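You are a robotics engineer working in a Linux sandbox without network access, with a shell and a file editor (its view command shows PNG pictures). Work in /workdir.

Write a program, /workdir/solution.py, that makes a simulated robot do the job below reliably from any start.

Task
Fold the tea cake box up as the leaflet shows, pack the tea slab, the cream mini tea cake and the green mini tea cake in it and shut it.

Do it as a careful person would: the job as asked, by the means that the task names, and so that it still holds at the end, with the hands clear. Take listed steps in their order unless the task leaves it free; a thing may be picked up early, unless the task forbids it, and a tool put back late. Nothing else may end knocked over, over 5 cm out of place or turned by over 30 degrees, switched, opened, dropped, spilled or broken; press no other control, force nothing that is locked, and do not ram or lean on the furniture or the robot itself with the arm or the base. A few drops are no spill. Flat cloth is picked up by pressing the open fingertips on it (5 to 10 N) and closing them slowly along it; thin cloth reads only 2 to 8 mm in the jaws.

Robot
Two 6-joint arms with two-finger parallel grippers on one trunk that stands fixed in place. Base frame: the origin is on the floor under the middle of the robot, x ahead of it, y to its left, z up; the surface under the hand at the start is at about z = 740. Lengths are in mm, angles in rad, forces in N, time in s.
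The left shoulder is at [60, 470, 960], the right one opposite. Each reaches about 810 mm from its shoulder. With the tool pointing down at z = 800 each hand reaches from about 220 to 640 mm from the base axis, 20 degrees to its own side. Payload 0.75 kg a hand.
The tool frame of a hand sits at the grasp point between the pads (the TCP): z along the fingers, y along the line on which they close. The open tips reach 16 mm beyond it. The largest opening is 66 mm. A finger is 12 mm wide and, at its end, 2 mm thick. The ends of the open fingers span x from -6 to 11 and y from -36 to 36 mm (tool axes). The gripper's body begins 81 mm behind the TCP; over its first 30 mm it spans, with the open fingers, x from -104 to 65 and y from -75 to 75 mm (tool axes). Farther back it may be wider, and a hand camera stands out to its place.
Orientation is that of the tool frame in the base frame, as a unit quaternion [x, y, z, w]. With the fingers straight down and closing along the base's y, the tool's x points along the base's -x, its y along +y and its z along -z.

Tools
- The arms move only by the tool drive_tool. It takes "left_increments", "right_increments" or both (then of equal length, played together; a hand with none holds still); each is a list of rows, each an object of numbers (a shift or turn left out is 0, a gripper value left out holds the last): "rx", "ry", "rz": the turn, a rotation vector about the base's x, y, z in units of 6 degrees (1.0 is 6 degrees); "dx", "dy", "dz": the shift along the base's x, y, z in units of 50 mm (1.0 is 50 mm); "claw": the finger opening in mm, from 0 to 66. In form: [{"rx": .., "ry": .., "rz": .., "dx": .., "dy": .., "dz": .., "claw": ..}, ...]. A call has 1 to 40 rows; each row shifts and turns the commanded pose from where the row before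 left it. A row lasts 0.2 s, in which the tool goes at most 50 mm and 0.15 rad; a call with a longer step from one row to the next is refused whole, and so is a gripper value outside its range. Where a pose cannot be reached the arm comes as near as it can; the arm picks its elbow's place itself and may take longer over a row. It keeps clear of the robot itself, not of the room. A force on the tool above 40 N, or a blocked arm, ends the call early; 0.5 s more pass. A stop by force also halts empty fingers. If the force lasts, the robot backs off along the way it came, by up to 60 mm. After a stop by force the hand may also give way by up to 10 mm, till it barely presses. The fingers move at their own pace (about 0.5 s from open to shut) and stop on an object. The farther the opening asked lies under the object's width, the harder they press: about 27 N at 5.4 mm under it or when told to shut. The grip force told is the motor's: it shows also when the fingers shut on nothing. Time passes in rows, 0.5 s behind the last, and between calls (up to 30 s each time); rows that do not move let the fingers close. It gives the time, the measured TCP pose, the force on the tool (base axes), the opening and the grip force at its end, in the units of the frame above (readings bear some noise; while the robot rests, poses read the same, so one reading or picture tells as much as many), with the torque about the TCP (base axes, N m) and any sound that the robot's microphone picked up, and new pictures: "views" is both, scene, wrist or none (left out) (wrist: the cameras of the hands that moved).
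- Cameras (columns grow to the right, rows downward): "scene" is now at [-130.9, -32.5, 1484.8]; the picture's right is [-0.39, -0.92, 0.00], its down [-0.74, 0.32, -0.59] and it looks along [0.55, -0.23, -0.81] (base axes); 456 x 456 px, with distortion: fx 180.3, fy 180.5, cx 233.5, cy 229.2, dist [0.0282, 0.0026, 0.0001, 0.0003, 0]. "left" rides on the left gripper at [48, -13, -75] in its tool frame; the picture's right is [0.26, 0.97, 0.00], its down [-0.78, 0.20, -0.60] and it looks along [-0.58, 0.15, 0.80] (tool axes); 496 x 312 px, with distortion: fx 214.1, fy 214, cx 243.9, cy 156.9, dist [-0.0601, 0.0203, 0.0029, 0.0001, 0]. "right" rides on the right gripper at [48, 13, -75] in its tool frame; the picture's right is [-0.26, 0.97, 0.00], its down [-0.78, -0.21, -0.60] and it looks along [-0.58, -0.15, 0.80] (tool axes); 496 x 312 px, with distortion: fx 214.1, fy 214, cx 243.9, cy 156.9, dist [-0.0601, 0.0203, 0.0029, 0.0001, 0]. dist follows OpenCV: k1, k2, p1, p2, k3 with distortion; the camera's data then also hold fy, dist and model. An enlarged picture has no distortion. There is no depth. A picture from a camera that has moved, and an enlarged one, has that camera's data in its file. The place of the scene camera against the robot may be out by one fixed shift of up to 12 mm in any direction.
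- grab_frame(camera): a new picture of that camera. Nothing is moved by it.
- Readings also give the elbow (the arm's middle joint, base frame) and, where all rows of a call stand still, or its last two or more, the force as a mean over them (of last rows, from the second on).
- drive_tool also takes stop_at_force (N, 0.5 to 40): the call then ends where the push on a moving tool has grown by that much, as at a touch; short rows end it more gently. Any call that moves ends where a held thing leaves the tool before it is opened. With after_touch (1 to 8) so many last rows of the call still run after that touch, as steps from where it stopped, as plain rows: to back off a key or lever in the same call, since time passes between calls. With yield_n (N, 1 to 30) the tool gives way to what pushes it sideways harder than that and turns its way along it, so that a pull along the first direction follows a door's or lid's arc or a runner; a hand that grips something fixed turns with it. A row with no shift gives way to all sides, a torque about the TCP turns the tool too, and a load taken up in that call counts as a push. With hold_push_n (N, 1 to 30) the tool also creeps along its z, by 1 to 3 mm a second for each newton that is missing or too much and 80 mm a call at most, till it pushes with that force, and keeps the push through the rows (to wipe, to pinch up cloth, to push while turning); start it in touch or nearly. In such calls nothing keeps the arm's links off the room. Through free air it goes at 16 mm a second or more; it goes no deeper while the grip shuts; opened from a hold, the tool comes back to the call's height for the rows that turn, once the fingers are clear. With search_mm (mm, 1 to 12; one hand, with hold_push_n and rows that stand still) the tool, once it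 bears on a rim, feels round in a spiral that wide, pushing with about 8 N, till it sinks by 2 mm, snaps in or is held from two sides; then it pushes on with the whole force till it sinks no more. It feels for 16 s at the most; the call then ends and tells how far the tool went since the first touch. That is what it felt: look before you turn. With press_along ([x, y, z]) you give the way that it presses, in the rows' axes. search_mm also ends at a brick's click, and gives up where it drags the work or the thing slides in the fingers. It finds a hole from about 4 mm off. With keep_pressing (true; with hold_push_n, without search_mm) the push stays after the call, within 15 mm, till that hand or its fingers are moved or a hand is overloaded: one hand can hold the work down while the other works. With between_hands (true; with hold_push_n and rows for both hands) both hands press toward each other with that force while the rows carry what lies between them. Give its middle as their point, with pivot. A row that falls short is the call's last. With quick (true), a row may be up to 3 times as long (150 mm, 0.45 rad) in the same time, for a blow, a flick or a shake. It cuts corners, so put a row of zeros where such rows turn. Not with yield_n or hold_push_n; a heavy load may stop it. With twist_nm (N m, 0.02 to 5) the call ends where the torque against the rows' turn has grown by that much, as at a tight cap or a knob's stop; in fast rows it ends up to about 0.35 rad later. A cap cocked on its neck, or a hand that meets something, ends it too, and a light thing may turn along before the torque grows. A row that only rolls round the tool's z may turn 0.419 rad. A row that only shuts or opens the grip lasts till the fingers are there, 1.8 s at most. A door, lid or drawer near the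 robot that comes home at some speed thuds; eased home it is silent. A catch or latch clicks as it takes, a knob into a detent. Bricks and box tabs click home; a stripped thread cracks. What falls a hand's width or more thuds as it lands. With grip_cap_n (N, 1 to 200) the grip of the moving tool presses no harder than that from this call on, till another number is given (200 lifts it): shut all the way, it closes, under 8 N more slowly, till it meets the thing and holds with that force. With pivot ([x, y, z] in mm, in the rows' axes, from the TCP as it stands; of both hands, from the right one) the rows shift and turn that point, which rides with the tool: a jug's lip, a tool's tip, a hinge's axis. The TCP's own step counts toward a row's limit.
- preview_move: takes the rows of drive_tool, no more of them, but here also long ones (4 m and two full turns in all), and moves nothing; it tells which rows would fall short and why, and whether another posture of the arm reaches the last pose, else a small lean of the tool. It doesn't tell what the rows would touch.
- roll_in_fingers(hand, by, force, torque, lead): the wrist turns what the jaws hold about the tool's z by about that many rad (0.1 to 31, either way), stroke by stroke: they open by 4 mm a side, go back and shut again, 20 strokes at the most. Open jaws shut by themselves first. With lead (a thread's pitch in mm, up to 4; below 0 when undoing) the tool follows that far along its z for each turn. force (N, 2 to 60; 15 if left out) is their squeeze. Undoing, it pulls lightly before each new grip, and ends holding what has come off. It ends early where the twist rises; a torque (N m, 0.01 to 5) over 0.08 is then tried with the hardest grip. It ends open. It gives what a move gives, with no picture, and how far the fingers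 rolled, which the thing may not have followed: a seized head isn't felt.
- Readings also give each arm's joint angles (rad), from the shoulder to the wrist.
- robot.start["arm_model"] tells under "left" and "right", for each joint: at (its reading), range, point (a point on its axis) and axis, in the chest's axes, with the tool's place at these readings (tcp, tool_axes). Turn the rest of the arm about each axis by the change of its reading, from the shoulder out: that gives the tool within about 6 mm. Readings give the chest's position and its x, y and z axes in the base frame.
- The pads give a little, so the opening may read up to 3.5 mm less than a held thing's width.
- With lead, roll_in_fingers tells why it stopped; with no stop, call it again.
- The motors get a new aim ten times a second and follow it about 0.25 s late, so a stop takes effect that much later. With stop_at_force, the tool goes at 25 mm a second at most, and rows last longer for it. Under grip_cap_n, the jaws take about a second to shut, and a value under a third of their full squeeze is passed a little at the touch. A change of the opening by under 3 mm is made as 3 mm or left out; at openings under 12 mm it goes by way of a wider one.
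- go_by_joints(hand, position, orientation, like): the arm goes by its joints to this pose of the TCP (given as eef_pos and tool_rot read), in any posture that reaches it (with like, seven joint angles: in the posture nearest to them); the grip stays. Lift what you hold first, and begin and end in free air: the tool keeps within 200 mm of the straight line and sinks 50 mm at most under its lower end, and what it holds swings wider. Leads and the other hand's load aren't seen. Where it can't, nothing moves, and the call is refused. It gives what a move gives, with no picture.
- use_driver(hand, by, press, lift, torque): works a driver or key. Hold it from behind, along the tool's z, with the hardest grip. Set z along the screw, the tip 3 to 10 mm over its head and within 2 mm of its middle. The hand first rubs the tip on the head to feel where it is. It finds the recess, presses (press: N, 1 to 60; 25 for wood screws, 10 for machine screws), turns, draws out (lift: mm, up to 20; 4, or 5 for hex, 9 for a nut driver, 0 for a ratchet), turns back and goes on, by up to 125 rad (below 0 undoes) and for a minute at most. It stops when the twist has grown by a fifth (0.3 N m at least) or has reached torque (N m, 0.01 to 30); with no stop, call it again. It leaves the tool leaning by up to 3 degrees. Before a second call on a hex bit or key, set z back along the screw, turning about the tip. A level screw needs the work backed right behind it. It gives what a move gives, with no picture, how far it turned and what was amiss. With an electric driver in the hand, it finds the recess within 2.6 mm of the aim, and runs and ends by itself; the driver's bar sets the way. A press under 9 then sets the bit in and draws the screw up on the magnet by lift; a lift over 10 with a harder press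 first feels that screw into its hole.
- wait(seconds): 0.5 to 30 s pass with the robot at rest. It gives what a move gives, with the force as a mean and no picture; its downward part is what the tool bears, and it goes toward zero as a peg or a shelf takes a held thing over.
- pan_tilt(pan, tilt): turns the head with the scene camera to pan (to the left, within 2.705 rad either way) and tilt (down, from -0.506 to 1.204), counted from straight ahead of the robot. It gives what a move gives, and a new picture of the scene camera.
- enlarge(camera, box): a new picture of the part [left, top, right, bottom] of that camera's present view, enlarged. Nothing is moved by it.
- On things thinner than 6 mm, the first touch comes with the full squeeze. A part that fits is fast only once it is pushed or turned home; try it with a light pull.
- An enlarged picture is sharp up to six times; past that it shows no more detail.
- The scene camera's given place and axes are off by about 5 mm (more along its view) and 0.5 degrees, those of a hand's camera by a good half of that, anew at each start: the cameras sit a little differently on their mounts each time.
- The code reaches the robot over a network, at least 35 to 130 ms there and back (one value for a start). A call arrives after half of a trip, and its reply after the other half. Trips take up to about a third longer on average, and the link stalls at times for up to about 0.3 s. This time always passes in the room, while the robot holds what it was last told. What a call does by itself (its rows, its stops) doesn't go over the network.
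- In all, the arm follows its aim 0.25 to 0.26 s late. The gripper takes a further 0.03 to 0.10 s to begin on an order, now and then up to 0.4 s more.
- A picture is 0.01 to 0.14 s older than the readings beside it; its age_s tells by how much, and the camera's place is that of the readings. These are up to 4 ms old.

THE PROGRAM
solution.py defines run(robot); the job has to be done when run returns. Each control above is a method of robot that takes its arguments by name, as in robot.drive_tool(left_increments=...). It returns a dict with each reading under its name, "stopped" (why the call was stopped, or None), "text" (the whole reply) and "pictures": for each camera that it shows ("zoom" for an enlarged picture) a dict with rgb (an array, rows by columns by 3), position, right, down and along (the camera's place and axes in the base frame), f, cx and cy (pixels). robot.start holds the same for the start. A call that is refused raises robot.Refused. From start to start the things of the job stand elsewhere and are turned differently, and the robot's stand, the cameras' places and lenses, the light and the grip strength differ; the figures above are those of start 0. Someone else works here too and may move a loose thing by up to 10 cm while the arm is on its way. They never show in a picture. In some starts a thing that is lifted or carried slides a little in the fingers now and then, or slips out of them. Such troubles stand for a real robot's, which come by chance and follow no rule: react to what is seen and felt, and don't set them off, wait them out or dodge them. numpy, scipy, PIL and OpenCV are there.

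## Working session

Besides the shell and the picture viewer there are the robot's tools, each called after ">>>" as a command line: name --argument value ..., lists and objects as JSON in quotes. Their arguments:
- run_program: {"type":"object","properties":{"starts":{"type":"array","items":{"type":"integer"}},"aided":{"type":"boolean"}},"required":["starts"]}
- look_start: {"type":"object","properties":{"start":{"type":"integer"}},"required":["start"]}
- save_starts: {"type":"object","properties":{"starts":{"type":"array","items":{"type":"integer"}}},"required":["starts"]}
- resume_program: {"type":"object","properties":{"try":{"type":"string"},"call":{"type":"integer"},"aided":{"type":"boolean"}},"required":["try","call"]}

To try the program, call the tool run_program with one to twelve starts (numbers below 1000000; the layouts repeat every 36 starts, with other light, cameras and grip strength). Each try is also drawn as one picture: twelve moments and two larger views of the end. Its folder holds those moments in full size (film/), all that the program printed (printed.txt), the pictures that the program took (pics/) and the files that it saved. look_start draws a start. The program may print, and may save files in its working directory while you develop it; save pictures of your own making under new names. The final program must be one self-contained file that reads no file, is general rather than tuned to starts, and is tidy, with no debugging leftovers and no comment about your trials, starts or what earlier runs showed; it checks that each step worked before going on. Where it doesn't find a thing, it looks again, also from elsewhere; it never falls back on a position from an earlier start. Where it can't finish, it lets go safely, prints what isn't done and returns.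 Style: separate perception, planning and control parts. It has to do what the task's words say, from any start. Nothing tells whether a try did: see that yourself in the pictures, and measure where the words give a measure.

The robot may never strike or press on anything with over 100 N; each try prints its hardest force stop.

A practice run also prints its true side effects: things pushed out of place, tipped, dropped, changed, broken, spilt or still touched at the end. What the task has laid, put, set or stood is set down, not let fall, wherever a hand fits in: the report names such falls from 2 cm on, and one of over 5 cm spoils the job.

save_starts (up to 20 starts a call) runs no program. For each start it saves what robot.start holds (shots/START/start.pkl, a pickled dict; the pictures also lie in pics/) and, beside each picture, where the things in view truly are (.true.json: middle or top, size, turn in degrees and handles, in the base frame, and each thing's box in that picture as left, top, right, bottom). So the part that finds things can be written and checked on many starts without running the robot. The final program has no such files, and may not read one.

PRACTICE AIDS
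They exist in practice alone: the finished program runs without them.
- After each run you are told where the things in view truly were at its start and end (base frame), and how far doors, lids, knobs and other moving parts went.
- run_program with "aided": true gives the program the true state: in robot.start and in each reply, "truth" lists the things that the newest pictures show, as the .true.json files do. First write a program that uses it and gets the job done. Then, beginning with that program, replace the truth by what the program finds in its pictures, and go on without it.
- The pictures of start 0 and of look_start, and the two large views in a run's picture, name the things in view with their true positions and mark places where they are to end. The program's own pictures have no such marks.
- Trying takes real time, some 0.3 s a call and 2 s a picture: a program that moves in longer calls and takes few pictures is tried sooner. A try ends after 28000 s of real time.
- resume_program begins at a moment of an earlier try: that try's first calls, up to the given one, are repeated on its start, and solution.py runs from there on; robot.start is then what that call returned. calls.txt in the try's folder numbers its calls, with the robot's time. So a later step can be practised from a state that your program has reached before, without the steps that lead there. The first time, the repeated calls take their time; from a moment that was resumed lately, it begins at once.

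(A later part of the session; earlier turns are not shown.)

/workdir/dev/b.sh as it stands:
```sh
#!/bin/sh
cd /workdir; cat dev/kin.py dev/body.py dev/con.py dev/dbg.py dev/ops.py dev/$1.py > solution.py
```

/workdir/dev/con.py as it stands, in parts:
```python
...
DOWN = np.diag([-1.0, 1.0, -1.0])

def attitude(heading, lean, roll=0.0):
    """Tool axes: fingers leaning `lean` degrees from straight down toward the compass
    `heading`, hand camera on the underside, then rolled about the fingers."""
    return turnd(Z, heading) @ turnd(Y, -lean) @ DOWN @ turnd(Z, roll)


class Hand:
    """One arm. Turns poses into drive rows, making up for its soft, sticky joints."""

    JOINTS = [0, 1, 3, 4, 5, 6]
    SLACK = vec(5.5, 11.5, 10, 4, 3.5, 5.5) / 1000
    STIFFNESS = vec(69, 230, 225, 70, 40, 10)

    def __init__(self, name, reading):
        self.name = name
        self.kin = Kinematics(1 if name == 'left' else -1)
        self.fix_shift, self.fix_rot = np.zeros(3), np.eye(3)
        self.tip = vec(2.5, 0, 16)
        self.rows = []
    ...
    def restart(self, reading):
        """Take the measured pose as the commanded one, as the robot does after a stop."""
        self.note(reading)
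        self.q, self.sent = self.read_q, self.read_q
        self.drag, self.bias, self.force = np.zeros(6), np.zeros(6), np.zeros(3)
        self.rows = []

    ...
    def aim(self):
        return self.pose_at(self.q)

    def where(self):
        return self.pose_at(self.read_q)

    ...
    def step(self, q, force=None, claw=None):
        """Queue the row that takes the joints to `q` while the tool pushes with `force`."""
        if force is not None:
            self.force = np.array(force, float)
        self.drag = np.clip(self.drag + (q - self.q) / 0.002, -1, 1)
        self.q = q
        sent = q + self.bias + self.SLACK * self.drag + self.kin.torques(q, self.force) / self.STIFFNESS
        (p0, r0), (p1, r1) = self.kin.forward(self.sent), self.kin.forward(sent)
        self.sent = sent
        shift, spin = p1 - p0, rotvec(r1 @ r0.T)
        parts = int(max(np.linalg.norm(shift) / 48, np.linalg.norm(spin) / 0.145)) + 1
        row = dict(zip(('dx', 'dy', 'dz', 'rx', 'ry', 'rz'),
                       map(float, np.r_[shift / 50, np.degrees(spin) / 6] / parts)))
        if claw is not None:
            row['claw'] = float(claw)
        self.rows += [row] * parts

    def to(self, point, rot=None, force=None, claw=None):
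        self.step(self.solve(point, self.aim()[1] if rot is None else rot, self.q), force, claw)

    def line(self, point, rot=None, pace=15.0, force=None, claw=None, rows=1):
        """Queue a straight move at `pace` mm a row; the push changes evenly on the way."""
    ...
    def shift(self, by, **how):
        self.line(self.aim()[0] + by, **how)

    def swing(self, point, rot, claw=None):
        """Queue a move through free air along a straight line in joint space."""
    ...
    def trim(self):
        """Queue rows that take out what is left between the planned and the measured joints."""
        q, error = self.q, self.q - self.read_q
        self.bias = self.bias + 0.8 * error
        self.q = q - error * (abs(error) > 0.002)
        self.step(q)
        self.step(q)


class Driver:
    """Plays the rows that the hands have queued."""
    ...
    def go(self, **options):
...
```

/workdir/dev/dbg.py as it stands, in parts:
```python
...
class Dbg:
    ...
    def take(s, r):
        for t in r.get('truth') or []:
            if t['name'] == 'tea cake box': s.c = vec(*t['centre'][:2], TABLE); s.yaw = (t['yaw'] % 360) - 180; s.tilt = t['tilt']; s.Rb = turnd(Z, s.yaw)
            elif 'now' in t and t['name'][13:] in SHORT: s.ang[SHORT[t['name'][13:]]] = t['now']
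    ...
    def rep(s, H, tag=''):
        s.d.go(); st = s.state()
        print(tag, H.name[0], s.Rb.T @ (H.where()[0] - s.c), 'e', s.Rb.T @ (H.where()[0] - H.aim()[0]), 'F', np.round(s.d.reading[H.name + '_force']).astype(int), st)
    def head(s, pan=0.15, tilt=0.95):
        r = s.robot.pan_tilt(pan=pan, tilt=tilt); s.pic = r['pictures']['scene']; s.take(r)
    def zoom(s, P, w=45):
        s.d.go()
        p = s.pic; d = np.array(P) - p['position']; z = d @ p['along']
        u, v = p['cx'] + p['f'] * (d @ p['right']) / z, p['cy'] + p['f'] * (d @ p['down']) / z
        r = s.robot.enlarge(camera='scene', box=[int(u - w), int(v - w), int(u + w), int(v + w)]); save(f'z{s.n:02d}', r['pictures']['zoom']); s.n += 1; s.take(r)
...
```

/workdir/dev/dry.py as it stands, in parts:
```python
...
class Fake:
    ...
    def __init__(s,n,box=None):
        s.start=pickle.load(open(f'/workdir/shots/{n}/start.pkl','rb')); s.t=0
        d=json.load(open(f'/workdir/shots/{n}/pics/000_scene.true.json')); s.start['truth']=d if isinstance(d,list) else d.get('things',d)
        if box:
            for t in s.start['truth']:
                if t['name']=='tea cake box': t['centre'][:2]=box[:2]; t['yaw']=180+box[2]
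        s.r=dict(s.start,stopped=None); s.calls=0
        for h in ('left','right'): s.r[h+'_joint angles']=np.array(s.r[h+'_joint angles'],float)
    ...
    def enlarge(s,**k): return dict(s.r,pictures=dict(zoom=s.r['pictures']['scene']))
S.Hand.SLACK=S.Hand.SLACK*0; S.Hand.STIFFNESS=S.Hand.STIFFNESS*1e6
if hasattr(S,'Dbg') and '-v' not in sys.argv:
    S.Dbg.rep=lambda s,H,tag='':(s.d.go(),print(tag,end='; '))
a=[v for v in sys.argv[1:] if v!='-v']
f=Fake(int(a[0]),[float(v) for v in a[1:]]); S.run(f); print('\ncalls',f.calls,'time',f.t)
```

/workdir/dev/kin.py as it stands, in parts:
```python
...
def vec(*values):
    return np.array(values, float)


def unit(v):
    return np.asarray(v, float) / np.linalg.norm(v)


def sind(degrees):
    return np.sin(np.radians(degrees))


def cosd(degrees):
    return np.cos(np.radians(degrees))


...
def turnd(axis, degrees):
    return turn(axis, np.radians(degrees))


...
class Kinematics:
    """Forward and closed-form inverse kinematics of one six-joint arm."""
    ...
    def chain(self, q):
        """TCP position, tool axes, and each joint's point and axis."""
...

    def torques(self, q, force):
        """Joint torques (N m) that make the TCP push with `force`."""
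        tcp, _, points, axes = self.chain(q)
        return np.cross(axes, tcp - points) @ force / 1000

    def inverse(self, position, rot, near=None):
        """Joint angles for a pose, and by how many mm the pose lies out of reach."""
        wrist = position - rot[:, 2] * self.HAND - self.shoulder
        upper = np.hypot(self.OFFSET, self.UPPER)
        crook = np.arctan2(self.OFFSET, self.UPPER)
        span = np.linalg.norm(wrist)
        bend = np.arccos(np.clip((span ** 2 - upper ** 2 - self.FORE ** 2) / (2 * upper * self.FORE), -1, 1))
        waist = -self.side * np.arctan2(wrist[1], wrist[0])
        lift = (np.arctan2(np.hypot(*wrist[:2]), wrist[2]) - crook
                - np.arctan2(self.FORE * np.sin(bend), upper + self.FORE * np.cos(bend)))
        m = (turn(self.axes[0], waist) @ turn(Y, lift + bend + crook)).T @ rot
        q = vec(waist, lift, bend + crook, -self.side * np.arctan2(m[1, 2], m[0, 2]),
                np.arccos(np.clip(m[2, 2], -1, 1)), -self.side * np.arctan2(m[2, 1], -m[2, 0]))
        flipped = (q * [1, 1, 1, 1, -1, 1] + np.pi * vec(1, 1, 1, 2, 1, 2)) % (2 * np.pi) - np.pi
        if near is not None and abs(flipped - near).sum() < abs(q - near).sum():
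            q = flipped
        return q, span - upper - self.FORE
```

```bash
cd /workdir && python3 - <<'E'
import re
s=open('dev/con.py').read()
s=s.replace("SLACK = vec(5.5, 11.5, 10, 4, 3.5, 5.5) / 1000","SLACK = vec(4.9, 12.2, 8.9, 2.9, 3.0, 5.6) / 1000")
s=s.replace("""        self.q, self.sent = self.read_q, self.read_q
        self.drag, self.bias, self.force = np.zeros(6), np.zeros(6), np.zeros(3)
""","""        self.q, self.sent = self.read_q, self.read_q - self.kin.sag(self.read_q)
        self.drag, self.force = np.zeros(6), np.zeros(3)
""")
s=s.replace("sent = q + self.bias + self.SLACK * self.drag +","sent = q - self.kin.sag(q) + self.SLACK * self.drag +")
s=s.replace("""        q, error = self.q, self.q - self.read_q
        self.bias = self.bias + 0.8 * error
        self.q = q - error * (abs(error) > 0.002)
""","""        q, error = self.q, self.q - self.read_q
        self.q = q - error * (abs(error) > 0.002)
""")
s+='''
    def zero(self):
        """Find where the robot's commanded poses lie, by a small slow move there and back."""
        self.go()
        errors = []
        for sign in (1, -1):
            for hand in self.hands:
                q = hand.q
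                for t in (-3, -6, -5, -4, -3, -2, -1, 0):
                    hand.step(q + sign * t * vec(1, 1, -1, 1, 1, -1) * 0.006)
            self.go()
            errors.append([hand.read_q - hand.q for hand in self.hands])
        for hand, error in zip(self.hands, np.mean(errors, 0)):
            hand.sent = hand.sent + error
            print('zero', hand.name, error * 1000)
'''
open('dev/con.py','w').write(s)
s=open('dev/kin.py').read()
s=s.replace('''    def inverse(self''','''    def sag(self, q):
        """How far the arm's weight bends the joints past their aim."""
        upper = (self.OFFSET * np.cos(q[1]) + self.UPPER * np.sin(q[1])) / self.FORE
        fore = np.sin(q[1] + q[2])
        return vec(0, 21.4 * upper + 7.9 * fore, 11.8 * fore, 0, 0, 0) / 1000

    def inverse(self''')
open('dev/kin.py','w').write(s)
s=open('dev/dry.py').read()
s=s.replace("S.Hand.SLACK=S.Hand.SLACK*0;","S.Hand.SLACK=S.Hand.SLACK*0; S.Kinematics.sag=lambda s,q:0*q;")
open('dev/dry.py','w').write(s)
E
cat > dev/ops.py <<'E'
class Ops:
    def __init__(s, robot):
        s.d = Driver(robot); s.L, s.R = s.d.hands; s.g = Dbg(s.d); s.g.head(); s.d.zero()
    def W(s, *p): return s.g.c + s.g.Rb @ vec(*p)
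    def park(s, H, up=70):
        H.shift(vec(0, 30 * H.kin.side, up), pace=25, force=(0, 0, 0)); H.swing(vec(380, 240 * H.kin.side, 930), attitude(-90 * H.kin.side, 10, 180))
    def hold(s, H, x, y, lean=28, F=18, high=70, roll=180, claw=66):
        H.tip = vec(-2.5 if roll == 180 else 7.5, 0, 16)
        H.swing(s.W(x, y, high), s.g.Rb @ attitude(-90 * H.kin.side, lean, roll), claw=claw); H.line(s.W(x, y, 15))
        H.line(s.W(x, y, 3), pace=4); H.shift(0 * Z, force=-F * Z, rows=3); s.g.rep(H, 'hold')
    def lift(s, H, up=25):
        H.shift(0 * X, force=(0, 0, 0), rows=2); H.shift(up * Z); s.park(H); s.g.rep(H, 'up')
    def drag(s, H, v):
        H.shift(0 * Z, force=-7 * Z, rows=2); H.shift(v, force=-7 * Z + 3 * unit(v), pace=5); H.shift(0 * Z, force=-7 * Z, rows=2); s.g.rep(H, 'drag')
    def crease(s, H, O, key, hinge, u, r, rot, tip, claw, T, F1, F2, depth=14, P=18, high=70):
        g, d = s.g, s.d
        H.tip = tip; rot = g.Rb @ rot; u = g.Rb @ u
        ray = lambda a: u * cosd(a) + Z * sind(a)
        h = s.W(*hinge, 0)
        H.swing(h + u * (r + 8) + high * Z, rot, claw=claw); H.line(h + u * (r + 8) + 12 * Z)
        H.line(h + u * (r + 8) - 7 * Z, pace=3); g.rep(H, 'down')
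        h[2] = H.where()[0][2]
        def press(F):
            H.line(h + u * (r + 8), force=-2 * Z)
            H.line(h + u * (r - 1), force=-3 * u - 1.5 * Z, rows=4)
            H.line(h + u * r, force=-F * u, rows=3); O.shift(0 * Z, force=-P * Z + .5 * F * u, rows=3); g.rep(H, f'in {F}')
            return h + u * ((H.where()[0] - h) @ u - r)
        def polar(h):
            v = H.where()[0] - h
            return np.hypot(v @ u, v[2]), np.degrees(np.arctan2(v[2], v @ u))
        for attempt in range(3):
            F = F1 + 2 * attempt
            k = press(F)
            for a in [2, 5, 8, 11, 14, 17, 21, 25, 30]: H.to(k + r * ray(a), force=-F * ray(a) + .6 * T * min(1, a / 15) * ray(a + 90))
            g.rep(H, 'arc'); print('   polar', np.array(polar(k)))
            O.shift(0 * Z, force=-P * Z, rows=2)
            H.line(k + (r + 3) * ray(22), force=(0, 0, 0), rows=2); H.line(k + (r + 10) * ray(15), rows=2); H.line(h + (r + 8) * u, pace=3); g.rep(H, 'off')
            if g.ang[key] > 3: break
        h = press(F2)
        for A in ([2, 5, 9, 14, 20, 26, 33, 40], [48, 56, 64, 74, 84, 94], [105, 116, 127, 138, 149, 160, 170]):
            for a in A:
                rr = r - np.interp(a, [30, 70], [0, depth]); Fr = np.interp(a, [25, 60], [F2, 0]); Ft = T * np.interp(a, [0, 15, 70], [0, .6, 1])
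                f = -Fr * ray(a) + Ft * ray(a + 90)
                H.to(h + rr * ray(a) + 4 * Z * np.clip((a - 90) / 90, 0, 1), force=f); O.shift(0 * Z, force=-P * Z - .5 * (f @ u) * u)
            g.rep(H, f'push{a}')
        H.line(h - u * (r - depth) + 4 * Z, force=-(T + 8) * Z, rows=3); g.rep(H, 'flat')
        for a in range(170, 59, -15): H.to(h + (r - depth) * ray(a) + 4 * Z, force=(0, 0, 0))
        H.shift(12 * u + 60 * Z); g.rep(H, 'done')
    def ear(s, H, sx, sy, r=36, z=33):
        g = s.g; H.tip = vec(2.5, 0, 16)
        hinge = vec(sx * 106, sy * 63, z)
        at = lambda a, out=0: s.W(*(hinge + r * vec(-sx * sind(a), sy * cosd(a), 0) + out * Z + 7 * sind(np.clip(a, 0, 180)) * Z))
        H.swing(at(-42, 50), g.Rb @ attitude(-90 * H.kin.side, 0, 180), claw=0); H.line(at(-42))
        for A in (range(-30, 91, 12), range(100, 171, 10)):
            for a in A: H.to(at(a))
            g.rep(H, f'ear{a}')
        H.line(at(180), force=3 * sx * g.Rb[:, 0], rows=2); g.rep(H, 'ear end')
        for a in (165, 150): H.to(at(a), force=(0, 0, 0))
        H.shift(50 * Z); g.rep(H, 'ear off')
E
cat > dev/e11.py <<'E'
def run(robot):
    o = Ops(robot); d, L, R, g, W = o.d, o.L, o.R, o.g, o.W
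    o.park(L, 0); o.park(R, 0); d.go()
    o.hold(R, 0, -25, F=7); o.drag(R, -35 * X); R.shift(0 * Z, force=-18 * Z, rows=2)
    o.crease(L, R, 'FS', (96.5, 30), X, 50.5, turnd(Y, 10) @ attitude(-90, 24, 180), vec(-2.5, -31.5, 16), 66, 5, 11, 6)
    o.park(L); d.go()
    o.drag(R, 66 * X); o.lift(R)
    o.hold(L, 0, 25)
    o.crease(R, L, 'NS', (-96.5, -30), -X, 50.5, turnd(Y, -10) @ attitude(90, 24, 180), vec(-2.5, -31.5, 16), 66, 5, 11, 6)
    o.park(R); d.go(); o.lift(L)
    g.zoom(W(0, 0, 20))
E
sh dev/b.sh e11 && python3 dev/dry.py 5
```

```text
zero left [0. 0. 0. 0. 0. 0.]
zero right [ 0.  0.  0.  0. -0.  0.]
hold; drag; down; in 11; arc;    polar [50.5 30. ]
off; in 13; arc;    polar [50.5 30. ]
off; in 15; arc;    polar [50.5 30. ]
off; in 6; push40; push94; push170; flat; done; drag; up; hold;    near: plate=-9
down;    near: plate=-9
in 11;    near: plate=-3
arc;    polar [50.5 30. ]
   near: plate=-9
off;    near: plate=-9
in 13;    near: plate=-3
arc;    polar [50.5 30. ]
   near: plate=-9
off;    near: plate=-9
in 15;    near: plate=-3
arc;    polar [50.5 30. ]
   near: plate=-9
off;    near: plate=-9
in 6;    near: plate=-3
push40; push94; push170; flat; done; up; 
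calls 43 time 117.20000000000003
```

>>> run_program --starts '[5]' --aided true

```text
start 5: the program ran to its end; ended at 93 s after 33 calls; force stops 0; side effects: none; picture: runs/019_start5/film.png
truly, at the start (base frame, mm): tea cake box middle [394.0, 104.0, 741.0], turned 177.0 degrees; tea slab middle [381.0, -268.0, 750.0], turned 155.0 degrees; tea cake box inside top [393.0, 102.0, 743.0], turned 177.0 degrees; mini tea cake middle [490.0, -294.0, 750.0], turned -36.0 degrees; mini tea cake middle [350.0, -437.0, 750.0], turned 154.0 degrees; tea cake box back wall middle [389.0, 12.0, 741.0], turned to -0.0 degrees (shut 90.0, open 0.0); tea cake box right back ear middle [268.0, 19.0, 741.0], turned to 0.0 degrees (shut 90.0, open 0.0); tea cake box right side middle [272.0, 110.0, 741.0], turned to 0.0 degrees (shut 90.0, open 0.0); tea cake box lid middle [385.0, -74.0, 741.0], turned to -0.0 degrees (shut 90.0, open 0.0); tea cake box right lid wing middle [274.0, -71.0, 741.0], turned to 0.0 degrees (shut 90.0, open 0.0); tea cake box front wall middle [398.0, 196.0, 741.0], turned to -0.0 degrees (shut 90.0, open 0.0); tea cake box right front ear middle [277.0, 202.0, 741.0], turned to -0.0 degrees (shut 90.0, open 0.0); tea cake box left back ear middle [510.0, 7.0, 741.0], turned to 0.0 degrees (shut 90.0, open 0.0); tea cake box left side middle [515.0, 98.0, 741.0], turned to 0.0 degrees (shut 90.0, open 0.0); tea cake box wall top middle [400.0, 224.0, 741.0], turned to -0.0 degrees (shut 90.0, open 0.0); tea cake box left lid wing middle [495.0, -83.0, 741.0], turned to 0.0 degrees (shut 90.0, open 0.0)
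truly, at the end (base frame, mm): tea cake box middle [417.0, 102.0, 741.0], turned -178.0 degrees; tea slab middle [381.0, -268.0, 750.0], turned 155.0 degrees; tea cake box inside top [417.0, 101.0, 743.0], turned -178.0 degrees; mini tea cake middle [490.0, -294.0, 750.0], turned -36.0 degrees; mini tea cake middle [350.0, -437.0, 750.0], turned 154.0 degrees; tea cake box inner wall middle [411.0, 250.0, 742.0], turned to 0.0 degrees (shut 90.0, open 0.0); tea cake box right front ear middle [297.0, 185.0, 764.0], turned to -34.9 degrees (shut 90.0, open 0.0); tea cake box wall top middle [412.0, 222.0, 742.0], turned to 0.0 degrees (shut 90.0, open 0.0); tea cake box front wall middle [413.0, 194.0, 742.0], turned to 0.1 degrees (shut 90.0, open 0.0); tea cake box lid flap middle [427.0, -158.0, 741.0], turned to 0.0 degrees (shut 90.0, open 0.0); tea cake box left front ear middle [519.0, 199.0, 765.0], turned to -5.9 degrees (shut 90.0, open 0.0); tea cake box right side middle [317.0, 98.0, 766.0], turned to 81.9 degrees (shut 90.0, open 0.0); tea cake box left side middle [519.0, 106.0, 766.0], turned to 76.3 degrees (shut 90.0, open 0.0); tea cake box lid middle [424.0, -76.0, 742.0], turned to -0.0 degrees (shut 90.0, open 0.0); tea cake box right lid wing middle [313.0, -83.0, 742.0], turned to 0.1 degrees (shut 90.0, open 0.0); leaflet middle [643.0, 285.0, 873.0], turned -82.0 degrees
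truly, parts that move: tea cake box back wall turns from 90 (shut) to 0 (open) degrees: -0 at the start, -0 to 0.1 on the way, 0 at the end; tea cake box right back ear turns from 90 (shut) to 0 (open) degrees: 0 at the start, -55.8 to 0.2 on the way, -34.9 at the end; tea cake box right side turns from 90 (shut) to 0 (open) degrees: 0 at the start, 0 to 155.4 on the way, 81.9 at the end; tea cake box lid turns from 90 (shut) to 0 (open) degrees: -0 at the start, -0.1 to -0 on the way, -0 at the end; tea cake box right lid wing turns from 90 (shut) to 0 (open) degrees: 0 at the start, 0 to 0.1 on the way, 0.1 at the end; tea cake box front wall turns from 90 (shut) to 0 (open) degrees: -0 at the start, -0 to 0.3 on the way, 0.1 at the end; tea cake box right front ear turns from 90 (shut) to 0 (open) degrees: -0 at the start, -55.8 to -0 on the way, -34.9 at the end; tea cake box left back ear turns from 90 (shut) to 0 (open) degrees: 0 at the start, -18.2 to 0.1 on the way, -5.9 at the end
zero left [-1.7  1.9  4.8  2.6 -3.6 -2.7]
zero right [ 1.2  6.  -2.  -0.1  4.2  1.1]
hold r [ -0.5 -24.    3.9] e [-0.5  1.   0.9] F [2 0 7] box=(394, 104, -3.0, 0)
drag r [ -4.3 -24.8   3.9] e [-0.8 -2.7  0.9] F [6 7 2] box=(362, 101, -2.0, 0)
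down l [158.5  30.4  -0.1] e [ 2.6 -0.6  6.9] F [-10   6   8] box=(361, 100, -2.0, 0)
in 11 l [143.8  31.1   1.9] e [-5.2 -0.   2.1] F [5 5 1] FS=2.2 box=(360, 100, -2.0, 0)
arc l [139.2  32.1  21.8] e [-6.3  6.4 -3.4] F [15  0 -1] FS=25.7 box=(353, 98, 1.0, 0)
   polar [43.  30.6]
off l [166.   23.7   2.1] e [ 0.6 -1.   2.2] F [-7  3  3] FS=6.7
in 6 l [143.5  15.5  -0. ] e [-14.   -9.6   0.1] F [-2  2  0] 
push40 l [126.5  16.8  32.5] e [-6.9 -5.1  2.4] F [11 -6 -3] FS=50.2 box=(350, 98, 3.0, 0)
push94 l [91.7 21.6 39.2] e [-3.2 -3.6  2.7] F [ 8 -3 -1] FS=95.3
   near: hands=18
push170 l [72.3 23.3 21. ] e [10.6 -4.8 11.2] F [ 6 -2 14] Fbe=-8.8 FS=139.5 Ffe=-8.9
   near: hands=16
flat l [74.2 23.2 16.8] e [13.1 -5.  12.9] F [ 4 -2 22] Fbe=-18.2 FS=143.3 Ffe=-18.2
   near: hands=18
done l [126.3  22.5  97.4] e [ 0.5 -0.1  0.4] F [ 0  0 -4] Fbe=-5.9 FS=76.9 Ffe=-5.9 box=(349, 98, 3.0, 0)
drag r [  6.7 -24.3   3.5] e [-1.2 -1.1  0.5] F [-4 -6  8] box=(415, 102, 2.0, 0)
up r [ -48.  -343.1  190.9] e [-0.1 -1.6  0.9] F [ 5  4 -1] box=(416, 103, 2.0, 0)
hold l [ 0.1 25.   2.1] e [ 0.1  0.  -0.9] F [-2  2 19] 
down r [-157.4  -26.7    0.3] e [-2.4  3.3  7.3] F [-3 -9 10] 
in 11 r [-143.3  -32.     0.6] e [ 3.7 -3.   0.3] F [-12  -3   0] box=(416, 102, 2.0, 0)
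arc r [-141.5  -32.6   16.1] e [-4.  -3.6 -9.5] F [-13  -3  -4] NS=18.4 box=(417, 102, 2.0, 0)
   polar [50.3 18.3]
off r [-156.7  -28.5    4.1] e [-0.7  0.4  3.7] F [2 1 2] NS=3.2
in 6 r [-143.5  -32.2    0.6] e [ 4.5 -3.2  0.2] F [-4  0  1] 
push40 r [-135.2  -29.8   25.6] e [-6.2 -0.8 -5. ] F [-9 -5 -2] NS=34.6
push94 r [-82.9 -28.4  43.3] e [7.5 0.6 6.4] F [-7 -5  1] NS=107.1
push170 r [-61.8 -24.9  24.7] e [-4.8  4.1 14.5] F [-10 -12  18] Nbe=-20.3 NS=144.8 Nfe=-20.3
flat r [-58.2 -24.9  18.7] e [-1.7  4.  14.3] F [-3 -5 23] Nbe=-55.8 NS=155.4 Nfe=-55.8
done r [-120.5  -29.7   98.1] e [-0.1 -0.7  0.7] F [ 1  1 -3] Nbe=-34.9 NS=81.9 Nfe=-34.9 FS=76.3
up l [-30.5 139.4 191.9] e [1.7 0.2 1.9] F [ 6 -2  0]
```

```bash
cd /workdir && python3 - <<'E'
s=open('dev/kin.py').read()
s=s.replace('''    def torques(self, q, force):
        """Joint torques (N m) that make the TCP push with `force`."""
        tcp, _, points, axes = self.chain(q)
        return np.cross(axes, tcp - points) @ force / 1000
''','''    def torques(self, q, force, point):
        """Joint torques (N m) that make the tool push with `force` at `point`."""
        _, _, points, axes = self.chain(q)
        return np.cross(axes, point - points) @ force / 1000
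''')
open('dev/kin.py','w').write(s)
s=open('dev/con.py').read()
s=s.replace("self.kin.torques(q, self.force)","self.kin.torques(q, self.force, self.aim()[0])")
open('dev/con.py','w').write(s)
s=open('dev/ops.py').read()
s=s.replace("force=-F * ray(a) + .6 * T * min(1, a / 15) * ray(a + 90))","force=-F * ray(.8 * a) + T * np.interp(a, [0, 10, 30], [0, .62, .95]) * ray(a + 90))")
s=s.replace("Ft = T * np.interp(a, [0, 15, 70], [0, .6, 1])","Ft = T * np.interp(a, [0, 15, 30], [0, .6, 1])")
s=s[:s.index("    def ear(")]+'''    def ear(s, H, sx, sy, rot, r=34, start=-45):
        g = s.g; H.tip = vec(2.5, 0, 4); Rb, c = g.Rb, g.c
        hinge = vec(sx * 105, sy * 63, 45)
        at = lambda a, out=0: c + Rb @ (hinge + r * vec(-sx * sind(a), sy * cosd(a), 0) + out * Z + 6 * sind(a) * Z)
        H.swing(at(start, 50), Rb @ rot, claw=0); H.line(at(start))
        for A in (range(start + 12, 91, 12), range(100, 151, 10), (158, 165)):
            for a in A: H.to(at(a), force=1.5 * Rb @ vec(-sx * cosd(a), -sy * sind(a), 0) * (a > 0))
            g.rep(H, f'ear{a}')
        H.line(at(172), force=3 * sx * Rb[:, 0], rows=2); g.rep(H, 'ear end')
        for a in (160, 145, 130, 115): H.to(at(a), force=(0, 0, 0))
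        H.shift(50 * Z); g.rep(H, 'ear off')
'''
open('dev/ops.py','w').write(s)
E
cat > dev/e12.py <<'E'
def run(robot):
    o = Ops(robot); d, L, R, g, W = o.d, o.L, o.R, o.g, o.W
    o.hold(R, 0, -150, F=12)
    o.ear(L, 1, 1, attitude(-60, 0, 180))
    o.ear(L, 1, -1, attitude(-50, 22, 180))
    o.ear(L, -1, -1, attitude(-90, 0, 180), start=-66)
    o.ear(L, -1, 1, attitude(-90, 0, 180), start=-66)
    o.park(L); d.go(); o.lift(R)
    g.zoom(W(0, 0, 20))
E
sh dev/b.sh e12 && python3 dev/dry.py 5 417 102 2; tail -2 runs/019_start5/calls.txt
```

```text
zero left [0. 0. 0. 0. 0. 0.]
zero right [ 0.  0.  0.  0. -0.  0.]
hold; ear87; ear150; ear165; ear end; ear off; 32 93.1 s drive_tool
33 93.2 s enlargeTraceback (most recent call last):
  File "/workdir/dev/dry.py", line 36, in <module>
    f=Fake(int(a[0]),[float(v) for v in a[1:]]); S.run(f); print('\ncalls',f.calls,'time',f.t)
                                                 ~~~~~^^^
  File "/workdir/solution.py", line 416, in run
    o.ear(L, 1, -1, attitude(-50, 22, 180))
    ~~~~~^^^^^^^^^^^^^^^^^^^^^^^^^^^^^^^^^^
  File "/workdir/solution.py", line 407, in ear
    for a in A: H.to(at(a), force=1.5 * Rb @ vec(-sx * cosd(a), -sy * sind(a), 0) * (a > 0))
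                ~~~~^^^^^^^^^^^^^^^^^^^^^^^^^^^^^^^^^^^^^^^^^^^^^^^^^^^^^^^^^^^^^^^^^^^^^^^^
  File "/workdir/solution.py", line 209, in to
    self.step(self.solve(point, self.aim()[1] if rot is None else rot, self.q), force, claw)
              ~~~~~~~~~~^^^^^^^^^^^^^^^^^^^^^^^^^^^^^^^^^^^^^^^^^^^^^^^^^^^^^^
  File "/workdir/solution.py", line 188, in solve
    raise Trouble(f'the {self.name} hand cannot reach {np.round(point)}')
solution.Trouble: the left hand cannot reach [544.  15. 782.]
```

```bash
cd /workdir && sed -i 's|    o.hold(R, 0, -150, F=12)|    o.hold(R, 0, -25, F=7, high=90); o.drag(R, -45 * X); R.shift(0 * X, force=(0, 0, 0)); R.shift(30 * Z); o.hold(R, 0, -150, F=12, high=30)|' dev/e12.py && sh dev/b.sh e12 && python3 dev/dry.py 5 372 102 2
```

```text
zero left [0. 0. 0. 0. 0. 0.]
zero right [ 0.  0.  0.  0. -0.  0.]
   near: hands=-25
hold;    near: hands=16
drag;    near: hands=1
hold; ear87; ear150; ear165; ear end; ear off; Traceback (most recent call last):
  File "/workdir/dev/dry.py", line 36, in <module>
    f=Fake(int(a[0]),[float(v) for v in a[1:]]); S.run(f); print('\ncalls',f.calls,'time',f.t)
                                                 ~~~~~^^^
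  File "/workdir/solution.py", line 416, in run
    o.ear(L, 1, -1, attitude(-50, 22, 180))
    ~~~~~^^^^^^^^^^^^^^^^^^^^^^^^^^^^^^^^^^
  File "/workdir/solution.py", line 405, in ear
    H.swing(at(start, 50), Rb @ rot, claw=0); H.line(at(start))
    ~~~~~~~^^^^^^^^^^^^^^^^^^^^^^^^^^^^^^^^^
  File "/workdir/solution.py", line 226, in swing
    q0, q1 = self.q, self.solve(point, rot)
                     ~~~~~~~~~~^^^^^^^^^^^^
  File "/workdir/solution.py", line 188, in solve
    raise Trouble(f'the {self.name} hand cannot reach {np.round(point)}')
solution.Trouble: the left hand cannot reach [504.  20. 831.]
```

```bash
cd /workdir && python3 - <<'E'
s=open('dev/con.py').read()
a=s.index('def attitude'); b=s.index('class Hand')
s=s[:a]+'''def attitude(facing, heading=0.0, lean=0.0):
    """Tool axes with the hand's camera block toward the bearing `facing` and the fingers
    leaning `lean` degrees from straight down toward the bearing `heading`."""
    return turnd(vec(sind(heading), -cosd(heading), 0), lean) @ turnd(Z, facing) @ DOWN


'''+s[b:]
open('dev/con.py','w').write(s)
s=open('dev/ops.py').read()
s=s.replace("attitude(-90 * H.kin.side, 10, 180)","attitude(90 * H.kin.side, -90 * H.kin.side, 10)")
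s=s.replace("attitude(-90 * H.kin.side, lean, roll)","attitude((90 if roll == 180 else -90) * H.kin.side, -90 * H.kin.side, lean)")
open('dev/ops.py','w').write(s)
s=open('dev/e11.py').read()
s=s.replace("attitude(-90, 24, 180)","attitude(90, -90, 24)").replace("attitude(90, 24, 180)","attitude(-90, 90, 24)")
open('dev/e11.py','w').write(s)
s=open('dev/e12.py').read()
s=s.replace("attitude(-60, 0, 180)","attitude(90)").replace("attitude(-50, 22, 180)","attitude(90, -50, 22)").replace("attitude(-90, 0, 180)","attitude(90)")
open('dev/e12.py','w').write(s)
s=open('dev/dry.py').read()
s=s.replace("        s.r=dict(s.start,","""        if '-p' in sys.argv:
            for h,g in (('left',1),('right',-1)):
                R=S.attitude(90*g,-90*g,10); p=S.vec(380,240*g,945)
                s.start[h+'_eef_pos']=p; s.start[h+'_tool_rot']=Rot.from_matrix(R).as_quat(); s.start[h+'_joint angles']=np.insert(S.Kinematics(g).inverse(p,R)[0],2,0)
        s.r=dict(s.start,""")
s=s.replace("a=[v for v in sys.argv[1:] if v!='-v']","""if hasattr(S,'Ops'):
    _drag=S.Ops.drag
    def drag(s,H,v):
        _drag(s,H,v)
        for t in f.start['truth']:
            if t['name']=='tea cake box': t['centre'][:2]=t['centre'][:2]+v[:2]
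        s.g.take(f.start)
    S.Ops.drag=drag
a=[v for v in sys.argv[1:] if v not in ('-v','-p')]""")
open('dev/dry.py','w').write(s)
E
sh dev/b.sh e12 && python3 dev/dry.py 5 417 102 2 -p
```

```text
zero left [ 0.  0.  0. -0.  0.  0.]
zero right [ 0.  0.  0. -0.  0.  0.]
hold; drag; hold; ear87; ear150; ear165; ear end; ear off; ear87; ear150; ear165; ear end; ear off;    near: hands=15
ear90; ear150; ear165; ear end; ear off; ear90; ear150; ear165; ear end; ear off; up; 
calls 27 time 67.4
```

>>> resume_program --try "019_start5" --call 32 --aided true

```text
start 5: the program ran to its end; ended at 164 s after 29 calls; force stops 0; side effects: none; picture: runs/020_start5/film.png
truly, at the start (base frame, mm): tea cake box middle [394.0, 104.0, 741.0], turned 177.0 degrees; tea slab middle [381.0, -268.0, 750.0], turned 155.0 degrees; tea cake box inside top [393.0, 102.0, 743.0], turned 177.0 degrees; mini tea cake middle [490.0, -294.0, 750.0], turned -36.0 degrees; mini tea cake middle [350.0, -437.0, 750.0], turned 154.0 degrees; tea cake box back wall middle [389.0, 12.0, 741.0], turned to -0.0 degrees (shut 90.0, open 0.0); tea cake box right back ear middle [268.0, 19.0, 741.0], turned to 0.0 degrees (shut 90.0, open 0.0); tea cake box right side middle [272.0, 110.0, 741.0], turned to 0.0 degrees (shut 90.0, open 0.0); tea cake box lid middle [385.0, -74.0, 741.0], turned to -0.0 degrees (shut 90.0, open 0.0); tea cake box right lid wing middle [274.0, -71.0, 741.0], turned to 0.0 degrees (shut 90.0, open 0.0); tea cake box front wall middle [398.0, 196.0, 741.0], turned to -0.0 degrees (shut 90.0, open 0.0); tea cake box right front ear middle [277.0, 202.0, 741.0], turned to -0.0 degrees (shut 90.0, open 0.0); tea cake box left back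 ear middle [510.0, 7.0, 741.0], turned to 0.0 degrees (shut 90.0, open 0.0); tea cake box left side middle [515.0, 98.0, 741.0], turned to 0.0 degrees (shut 90.0, open 0.0); tea cake box wall top middle [400.0, 224.0, 741.0], turned to -0.0 degrees (shut 90.0, open 0.0); tea cake box left lid wing middle [495.0, -83.0, 741.0], turned to 0.0 degrees (shut 90.0, open 0.0)
truly, at the end (base frame, mm): tea cake box middle [381.0, 83.0, 742.0], turned -173.0 degrees; tea slab middle [381.0, -268.0, 750.0], turned 155.0 degrees; tea cake box inside top [381.0, 81.0, 743.0], turned -173.0 degrees; mini tea cake middle [490.0, -294.0, 750.0], turned -36.0 degrees; mini tea cake middle [350.0, -437.0, 750.0], turned 154.0 degrees; tea cake box inner wall middle [363.0, 230.0, 742.0], turned to 1.1 degrees (shut 90.0, open 0.0); tea cake box wall top middle [367.0, 202.0, 742.0], turned to 0.5 degrees (shut 90.0, open 0.0); tea cake box left front ear middle [471.0, 187.0, 766.0], turned to 0.6 degrees (shut 90.0, open 0.0); tea cake box front wall middle [370.0, 174.0, 742.0], turned to 0.0 degrees (shut 90.0, open 0.0); tea cake box right front ear middle [294.0, 141.0, 775.0], turned to 80.1 degrees (shut 90.0, open 0.0); tea cake box lid flap middle [413.0, -175.0, 742.0], turned to 0.5 degrees (shut 90.0, open 0.0); tea cake box left side middle [483.0, 95.0, 766.0], turned to 76.6 degrees (shut 90.0, open 0.0); tea cake box lid middle [403.0, -94.0, 742.0], turned to 0.0 degrees (shut 90.0, open 0.0); tea cake box right lid wing middle [293.0, -110.0, 742.0], turned to 0.3 degrees (shut 90.0, open 0.0); tea cake box right side middle [276.0, 70.0, 765.0], turned to 68.2 degrees (shut 90.0, open 0.0); leaflet middle [643.0, 285.0, 873.0], turned -82.0 degrees
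truly, parts that move: tea cake box back wall turns from 90 (shut) to 0 (open) degrees: -0 at the start, -0.9 to 2.4 on the way, -0.1 at the end; tea cake box right back ear turns from 90 (shut) to 0 (open) degrees: 0 at the start, -55.8 to 172 on the way, 95.4 at the end; tea cake box right side turns from 90 (shut) to 0 (open) degrees: 0 at the start, 0 to 155.4 on the way, 68.2 at the end; tea cake box lid turns from 90 (shut) to 0 (open) degrees: -0 at the start, -0.1 to 0.7 on the way, 0 at the end; tea cake box right lid wing turns from 90 (shut) to 0 (open) degrees: 0 at the start, 0 to 0.3 on the way, 0.3 at the end; tea cake box front wall turns from 90 (shut) to 0 (open) degrees: -0 at the start, -0.1 to 0.5 on the way, 0 at the end; tea cake box right front ear turns from 90 (shut) to 0 (open) degrees: -0 at the start, -55.8 to 148.3 on the way, 80.1 at the end; tea cake box left back ear turns from 90 (shut) to 0 (open) degrees: 0 at the start, -18.2 to 1.1 on the way, 0.9 at the end
zero left [ 2.2 -8.7 11.7 -4.   0.7  6.5]
zero right [-1.4 -6.1  4.7 -2.2  7.1  1.4]
hold r [ -3.3 -21.    4.1] e [-3.3  4.   1.1] F [3 2 6] Nfe=-34.9 Ffe=-5.9 NS=81.9 FS=76.3 Nbe=-34.9 Fbe=-5.9 box=(417, 102, 2.0, 0)
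drag r [ -7.1 -21.4   4.1] e [-1.9 -1.6  1.1] F [2 2 3] Nfe=-33.5 Nbe=-34.1 box=(377, 97, 3.0, 0)
hold r [   1.  -150.     3.6] e [1.  1.  0.6] F [-4 -3 13] box=(377, 98, 3.0, 0)
ear87 l [72.8 60.8 54.3] e [ 1.7 -4.   3.3] F [-4  5  2] inn=1.3 Ffe=0.9 FS=124.3
ear150 l [92.8 32.9 52.6] e [ 4.8 -0.7  4.6] F [-6  5  3] FS=103.7
ear165 l [102.   30.5  51.6] e [5.8 0.3 5.1] F [-7  6  2] FS=94.0
ear end l [109.6  31.9  50.8] e [9.4 2.5 5. ] F [-7  5  1] FS=85.3
ear off l [ 75.4  48.3 101.1] e [ 0.2 -0.2  0.7] F [-2  0 -3] FS=76.9 box=(376, 98, 3.0, 0)
ear87 l [ 74.9 -63.4  52.8] e [3.8 1.4 1.8] F [ 7 -7 -2] FS=119.9 Fbe=1.1
ear150 l [ 93.6 -34.1  54.4] e [ 5.6 -0.5  6.4] F [-5  4  4] FS=101.2
ear165 l [101.5 -31.8  53.5] e [ 5.3 -1.6  6.9] F [-5  3  3] FS=93.5
ear end l [109.  -28.1  52.6] e [8.8 1.3 6.8] F [-4  3  3] FS=85.6
ear off l [ 73.4 -49.7 100.4] e [-0.8 -1.1 -0. ] F [ 0  0 -4] FS=77.0
   near: hands=16
ear90 l [-77.6 -74.9  54.9] e [-2.7 -5.6  3.9] F [  4 -11   0] NS=92.4 lid=0.7 bw=-0.9 Nbe=68.0 box=(382, 102, 1.0, 0)
ear150 l [-95.1 -43.8  51.2] e [-2.3 -3.3  3.2] F [ 4 -7 -1] NS=76.0 lid=0.0 bw=1.0 Nbe=172.0 box=(382, 102, 1.0, 1)
ear165 l [-103.1  -40.8   48.3] e [-1.9 -3.4  1.8] F [ 5 -7 -3] Nfe=-29.3 NS=63.2 bw=2.4 box=(382, 102, 1.0, 3)
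ear end l [-110.9  -39.8   46.7] e [-5.6 -3.1  0.9] F [ 4 -6 -1] Nfe=-20.8 NS=51.0
ear off l [-78.9 -55.8 100.4] e [-0.3 -0.7 -0. ] F [-2  0 -3] Nfe=-19.3 NS=66.5 bw=1.0 Nbe=95.8 box=(382, 102, 1.0, 1)
ear90 l [-77.9  74.7  49.4] e [-2.   4.6 -1.6] F [-7 12  4] Nfe=89.7 NS=92.0 bw=0.2 box=(387, 95, 1.0, 0)
ear150 l [-79.5  66.3  48. ] e [ 3.   2.8 -0. ] F [-2 10  5] Nfe=142.2 NS=90.9 box=(383, 81, 7.0, 0)
ear165 l [-93.7  59.   45.9] e [-2.7 -2.1 -0.7] F [2 0 2] Nfe=148.3 NS=68.6
ear end l [-100.4   59.5   43.4] e [-5.3 -1.1 -2.5] F [ 4 -4 -1] Nfe=145.8 NS=55.3
ear off l [-66.7  75.8  99.4] e [ 0.4 -1.3 -1. ] F [-1  0 -4] Nfe=80.2 NS=68.2
up r [ -40.3 -319.3  191.9] e [0.1 1.2 1.9] F [5 4 0] box=(381, 83, 7.0, 0)
```

```bash
cd /workdir
python3 - <<'E'
s=open('dev/ops.py').read()
s=s.replace("depth=14, P=18, high=70):","depth=14, P=18, high=70, top=170):")
s=s.replace("[105, 116, 127, 138, 149, 160, 170]):","list(np.linspace(105, top, 6).round())):")
s=s.replace("""        H.line(h - u * (r - depth) + 4 * Z, force=-(T + 8) * Z, rows=3); g.rep(H, 'flat')
        for a in range(170, 59, -15)""","""        if top > 160: H.line(h - u * (r - depth) + 4 * Z, force=-(T + 4) * Z, rows=3); g.rep(H, 'flat')
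        for a in range(top, 59, -15)""")
s=s.replace("Ft = T * np.interp(a, [0, 15, 30], [0, .6, 1])","Ft = T * np.interp(a, [0, 15, 30, 90], [0, .6, .9, .6])")
s=s[:s.index("    def ear(")]+'''    def ear(s, H, sx, sy, lean, r=47):
        g = s.g; Rb, c = g.Rb, g.c; H.tip = vec(2.5, 31.5 * sx * -sy, 16)
        rot = Rb @ attitude(90 * sy, -90 * sy, lean)
        assert (rot @ H.tip) @ Rb[:, 0] * sx > 0
        def at(a, up=0):
            z = np.interp(a, [45, 90], [10, 28])
            hinge = vec(sx * np.interp(a, [45, 90, 130], [99, 102, 98]), sy * 63, z + up)
            return c + Rb @ (hinge + r * vec(-sx * sind(a), sy * cosd(a), 0))
        H.swing(at(-40, 70), rot, claw=66); H.line(at(-40))
        for A in (range(-25, 51, 12), range(60, 91, 10), range(100, 141, 10), (150, 160)):
            for a in A: H.to(at(a), force=1.5 * Rb @ vec(-sx * cosd(a), -sy * sind(a), 0) * (a > 0))
            g.rep(H, f'ear{a}')
        for a in (145, 130, 115): H.to(at(a), force=(0, 0, 0))
        H.shift(50 * Z); g.rep(H, 'ear off')
'''
open('dev/ops.py','w').write(s)
E
cat > dev/e13.py <<'E'
def run(robot):
    o = Ops(robot); d, L, R, g, W = o.d, o.L, o.R, o.g, o.W
    o.park(L, 0); o.park(R, 0); d.go()
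    o.hold(L, 0, 20, F=7); o.drag(L, vec(30, -20, 0)); L.shift(0 * Z, force=-18 * Z, rows=2)
    o.crease(R, L, 'NS', (-96.5, -35), -X, 50.5, turnd(Y, -10) @ attitude(-90, 90, 24), vec(-2.5, -31.5, 16), 66, 4.5, 10, 6, top=148)
    o.park(R); d.go(); o.drag(L, -55 * X); o.lift(L)
    o.hold(R, 0, -20)
    o.crease(L, R, 'FS', (96.5, 35), X, 50.5, turnd(Y, 10) @ attitude(90, -90, 24), vec(-2.5, -31.5, 16), 66, 4.5, 10, 6, top=148)
    o.park(L); d.go()
    R.shift(0 * X, force=(0, 0, 0)); R.shift(30 * Z); o.hold(R, 0, -90, F=12, high=30)
    o.ear(L, 1, 1, 15); o.ear(L, -1, 1, 0); o.park(L); d.go(); o.lift(R, 60)
    o.hold(L, 0, 95, F=12)
    o.ear(R, 1, -1, 25); o.ear(R, -1, -1, 0); o.park(R); d.go(); o.lift(L, 60)
    g.zoom(W(0, 0, 20))
E
sh dev/b.sh e13 && python3 dev/dry.py 5 | grep -v polar
```

```text
zero left [0. 0. 0. 0. 0. 0.]
zero right [ 0.  0.  0.  0. -0.  0.]
off; in 6; push40; push94; push148.0; done; hold; ear47; ear90; ear140; ear160; ear off; ear47; ear90; ear140; ear160; ear off; up; hold; ear47; ear90; ear140; ear160; ear off;    near: plate=8
ear47; ear90; ear140; ear160; ear off; up; 
calls 66 time 171.20000000000005
```

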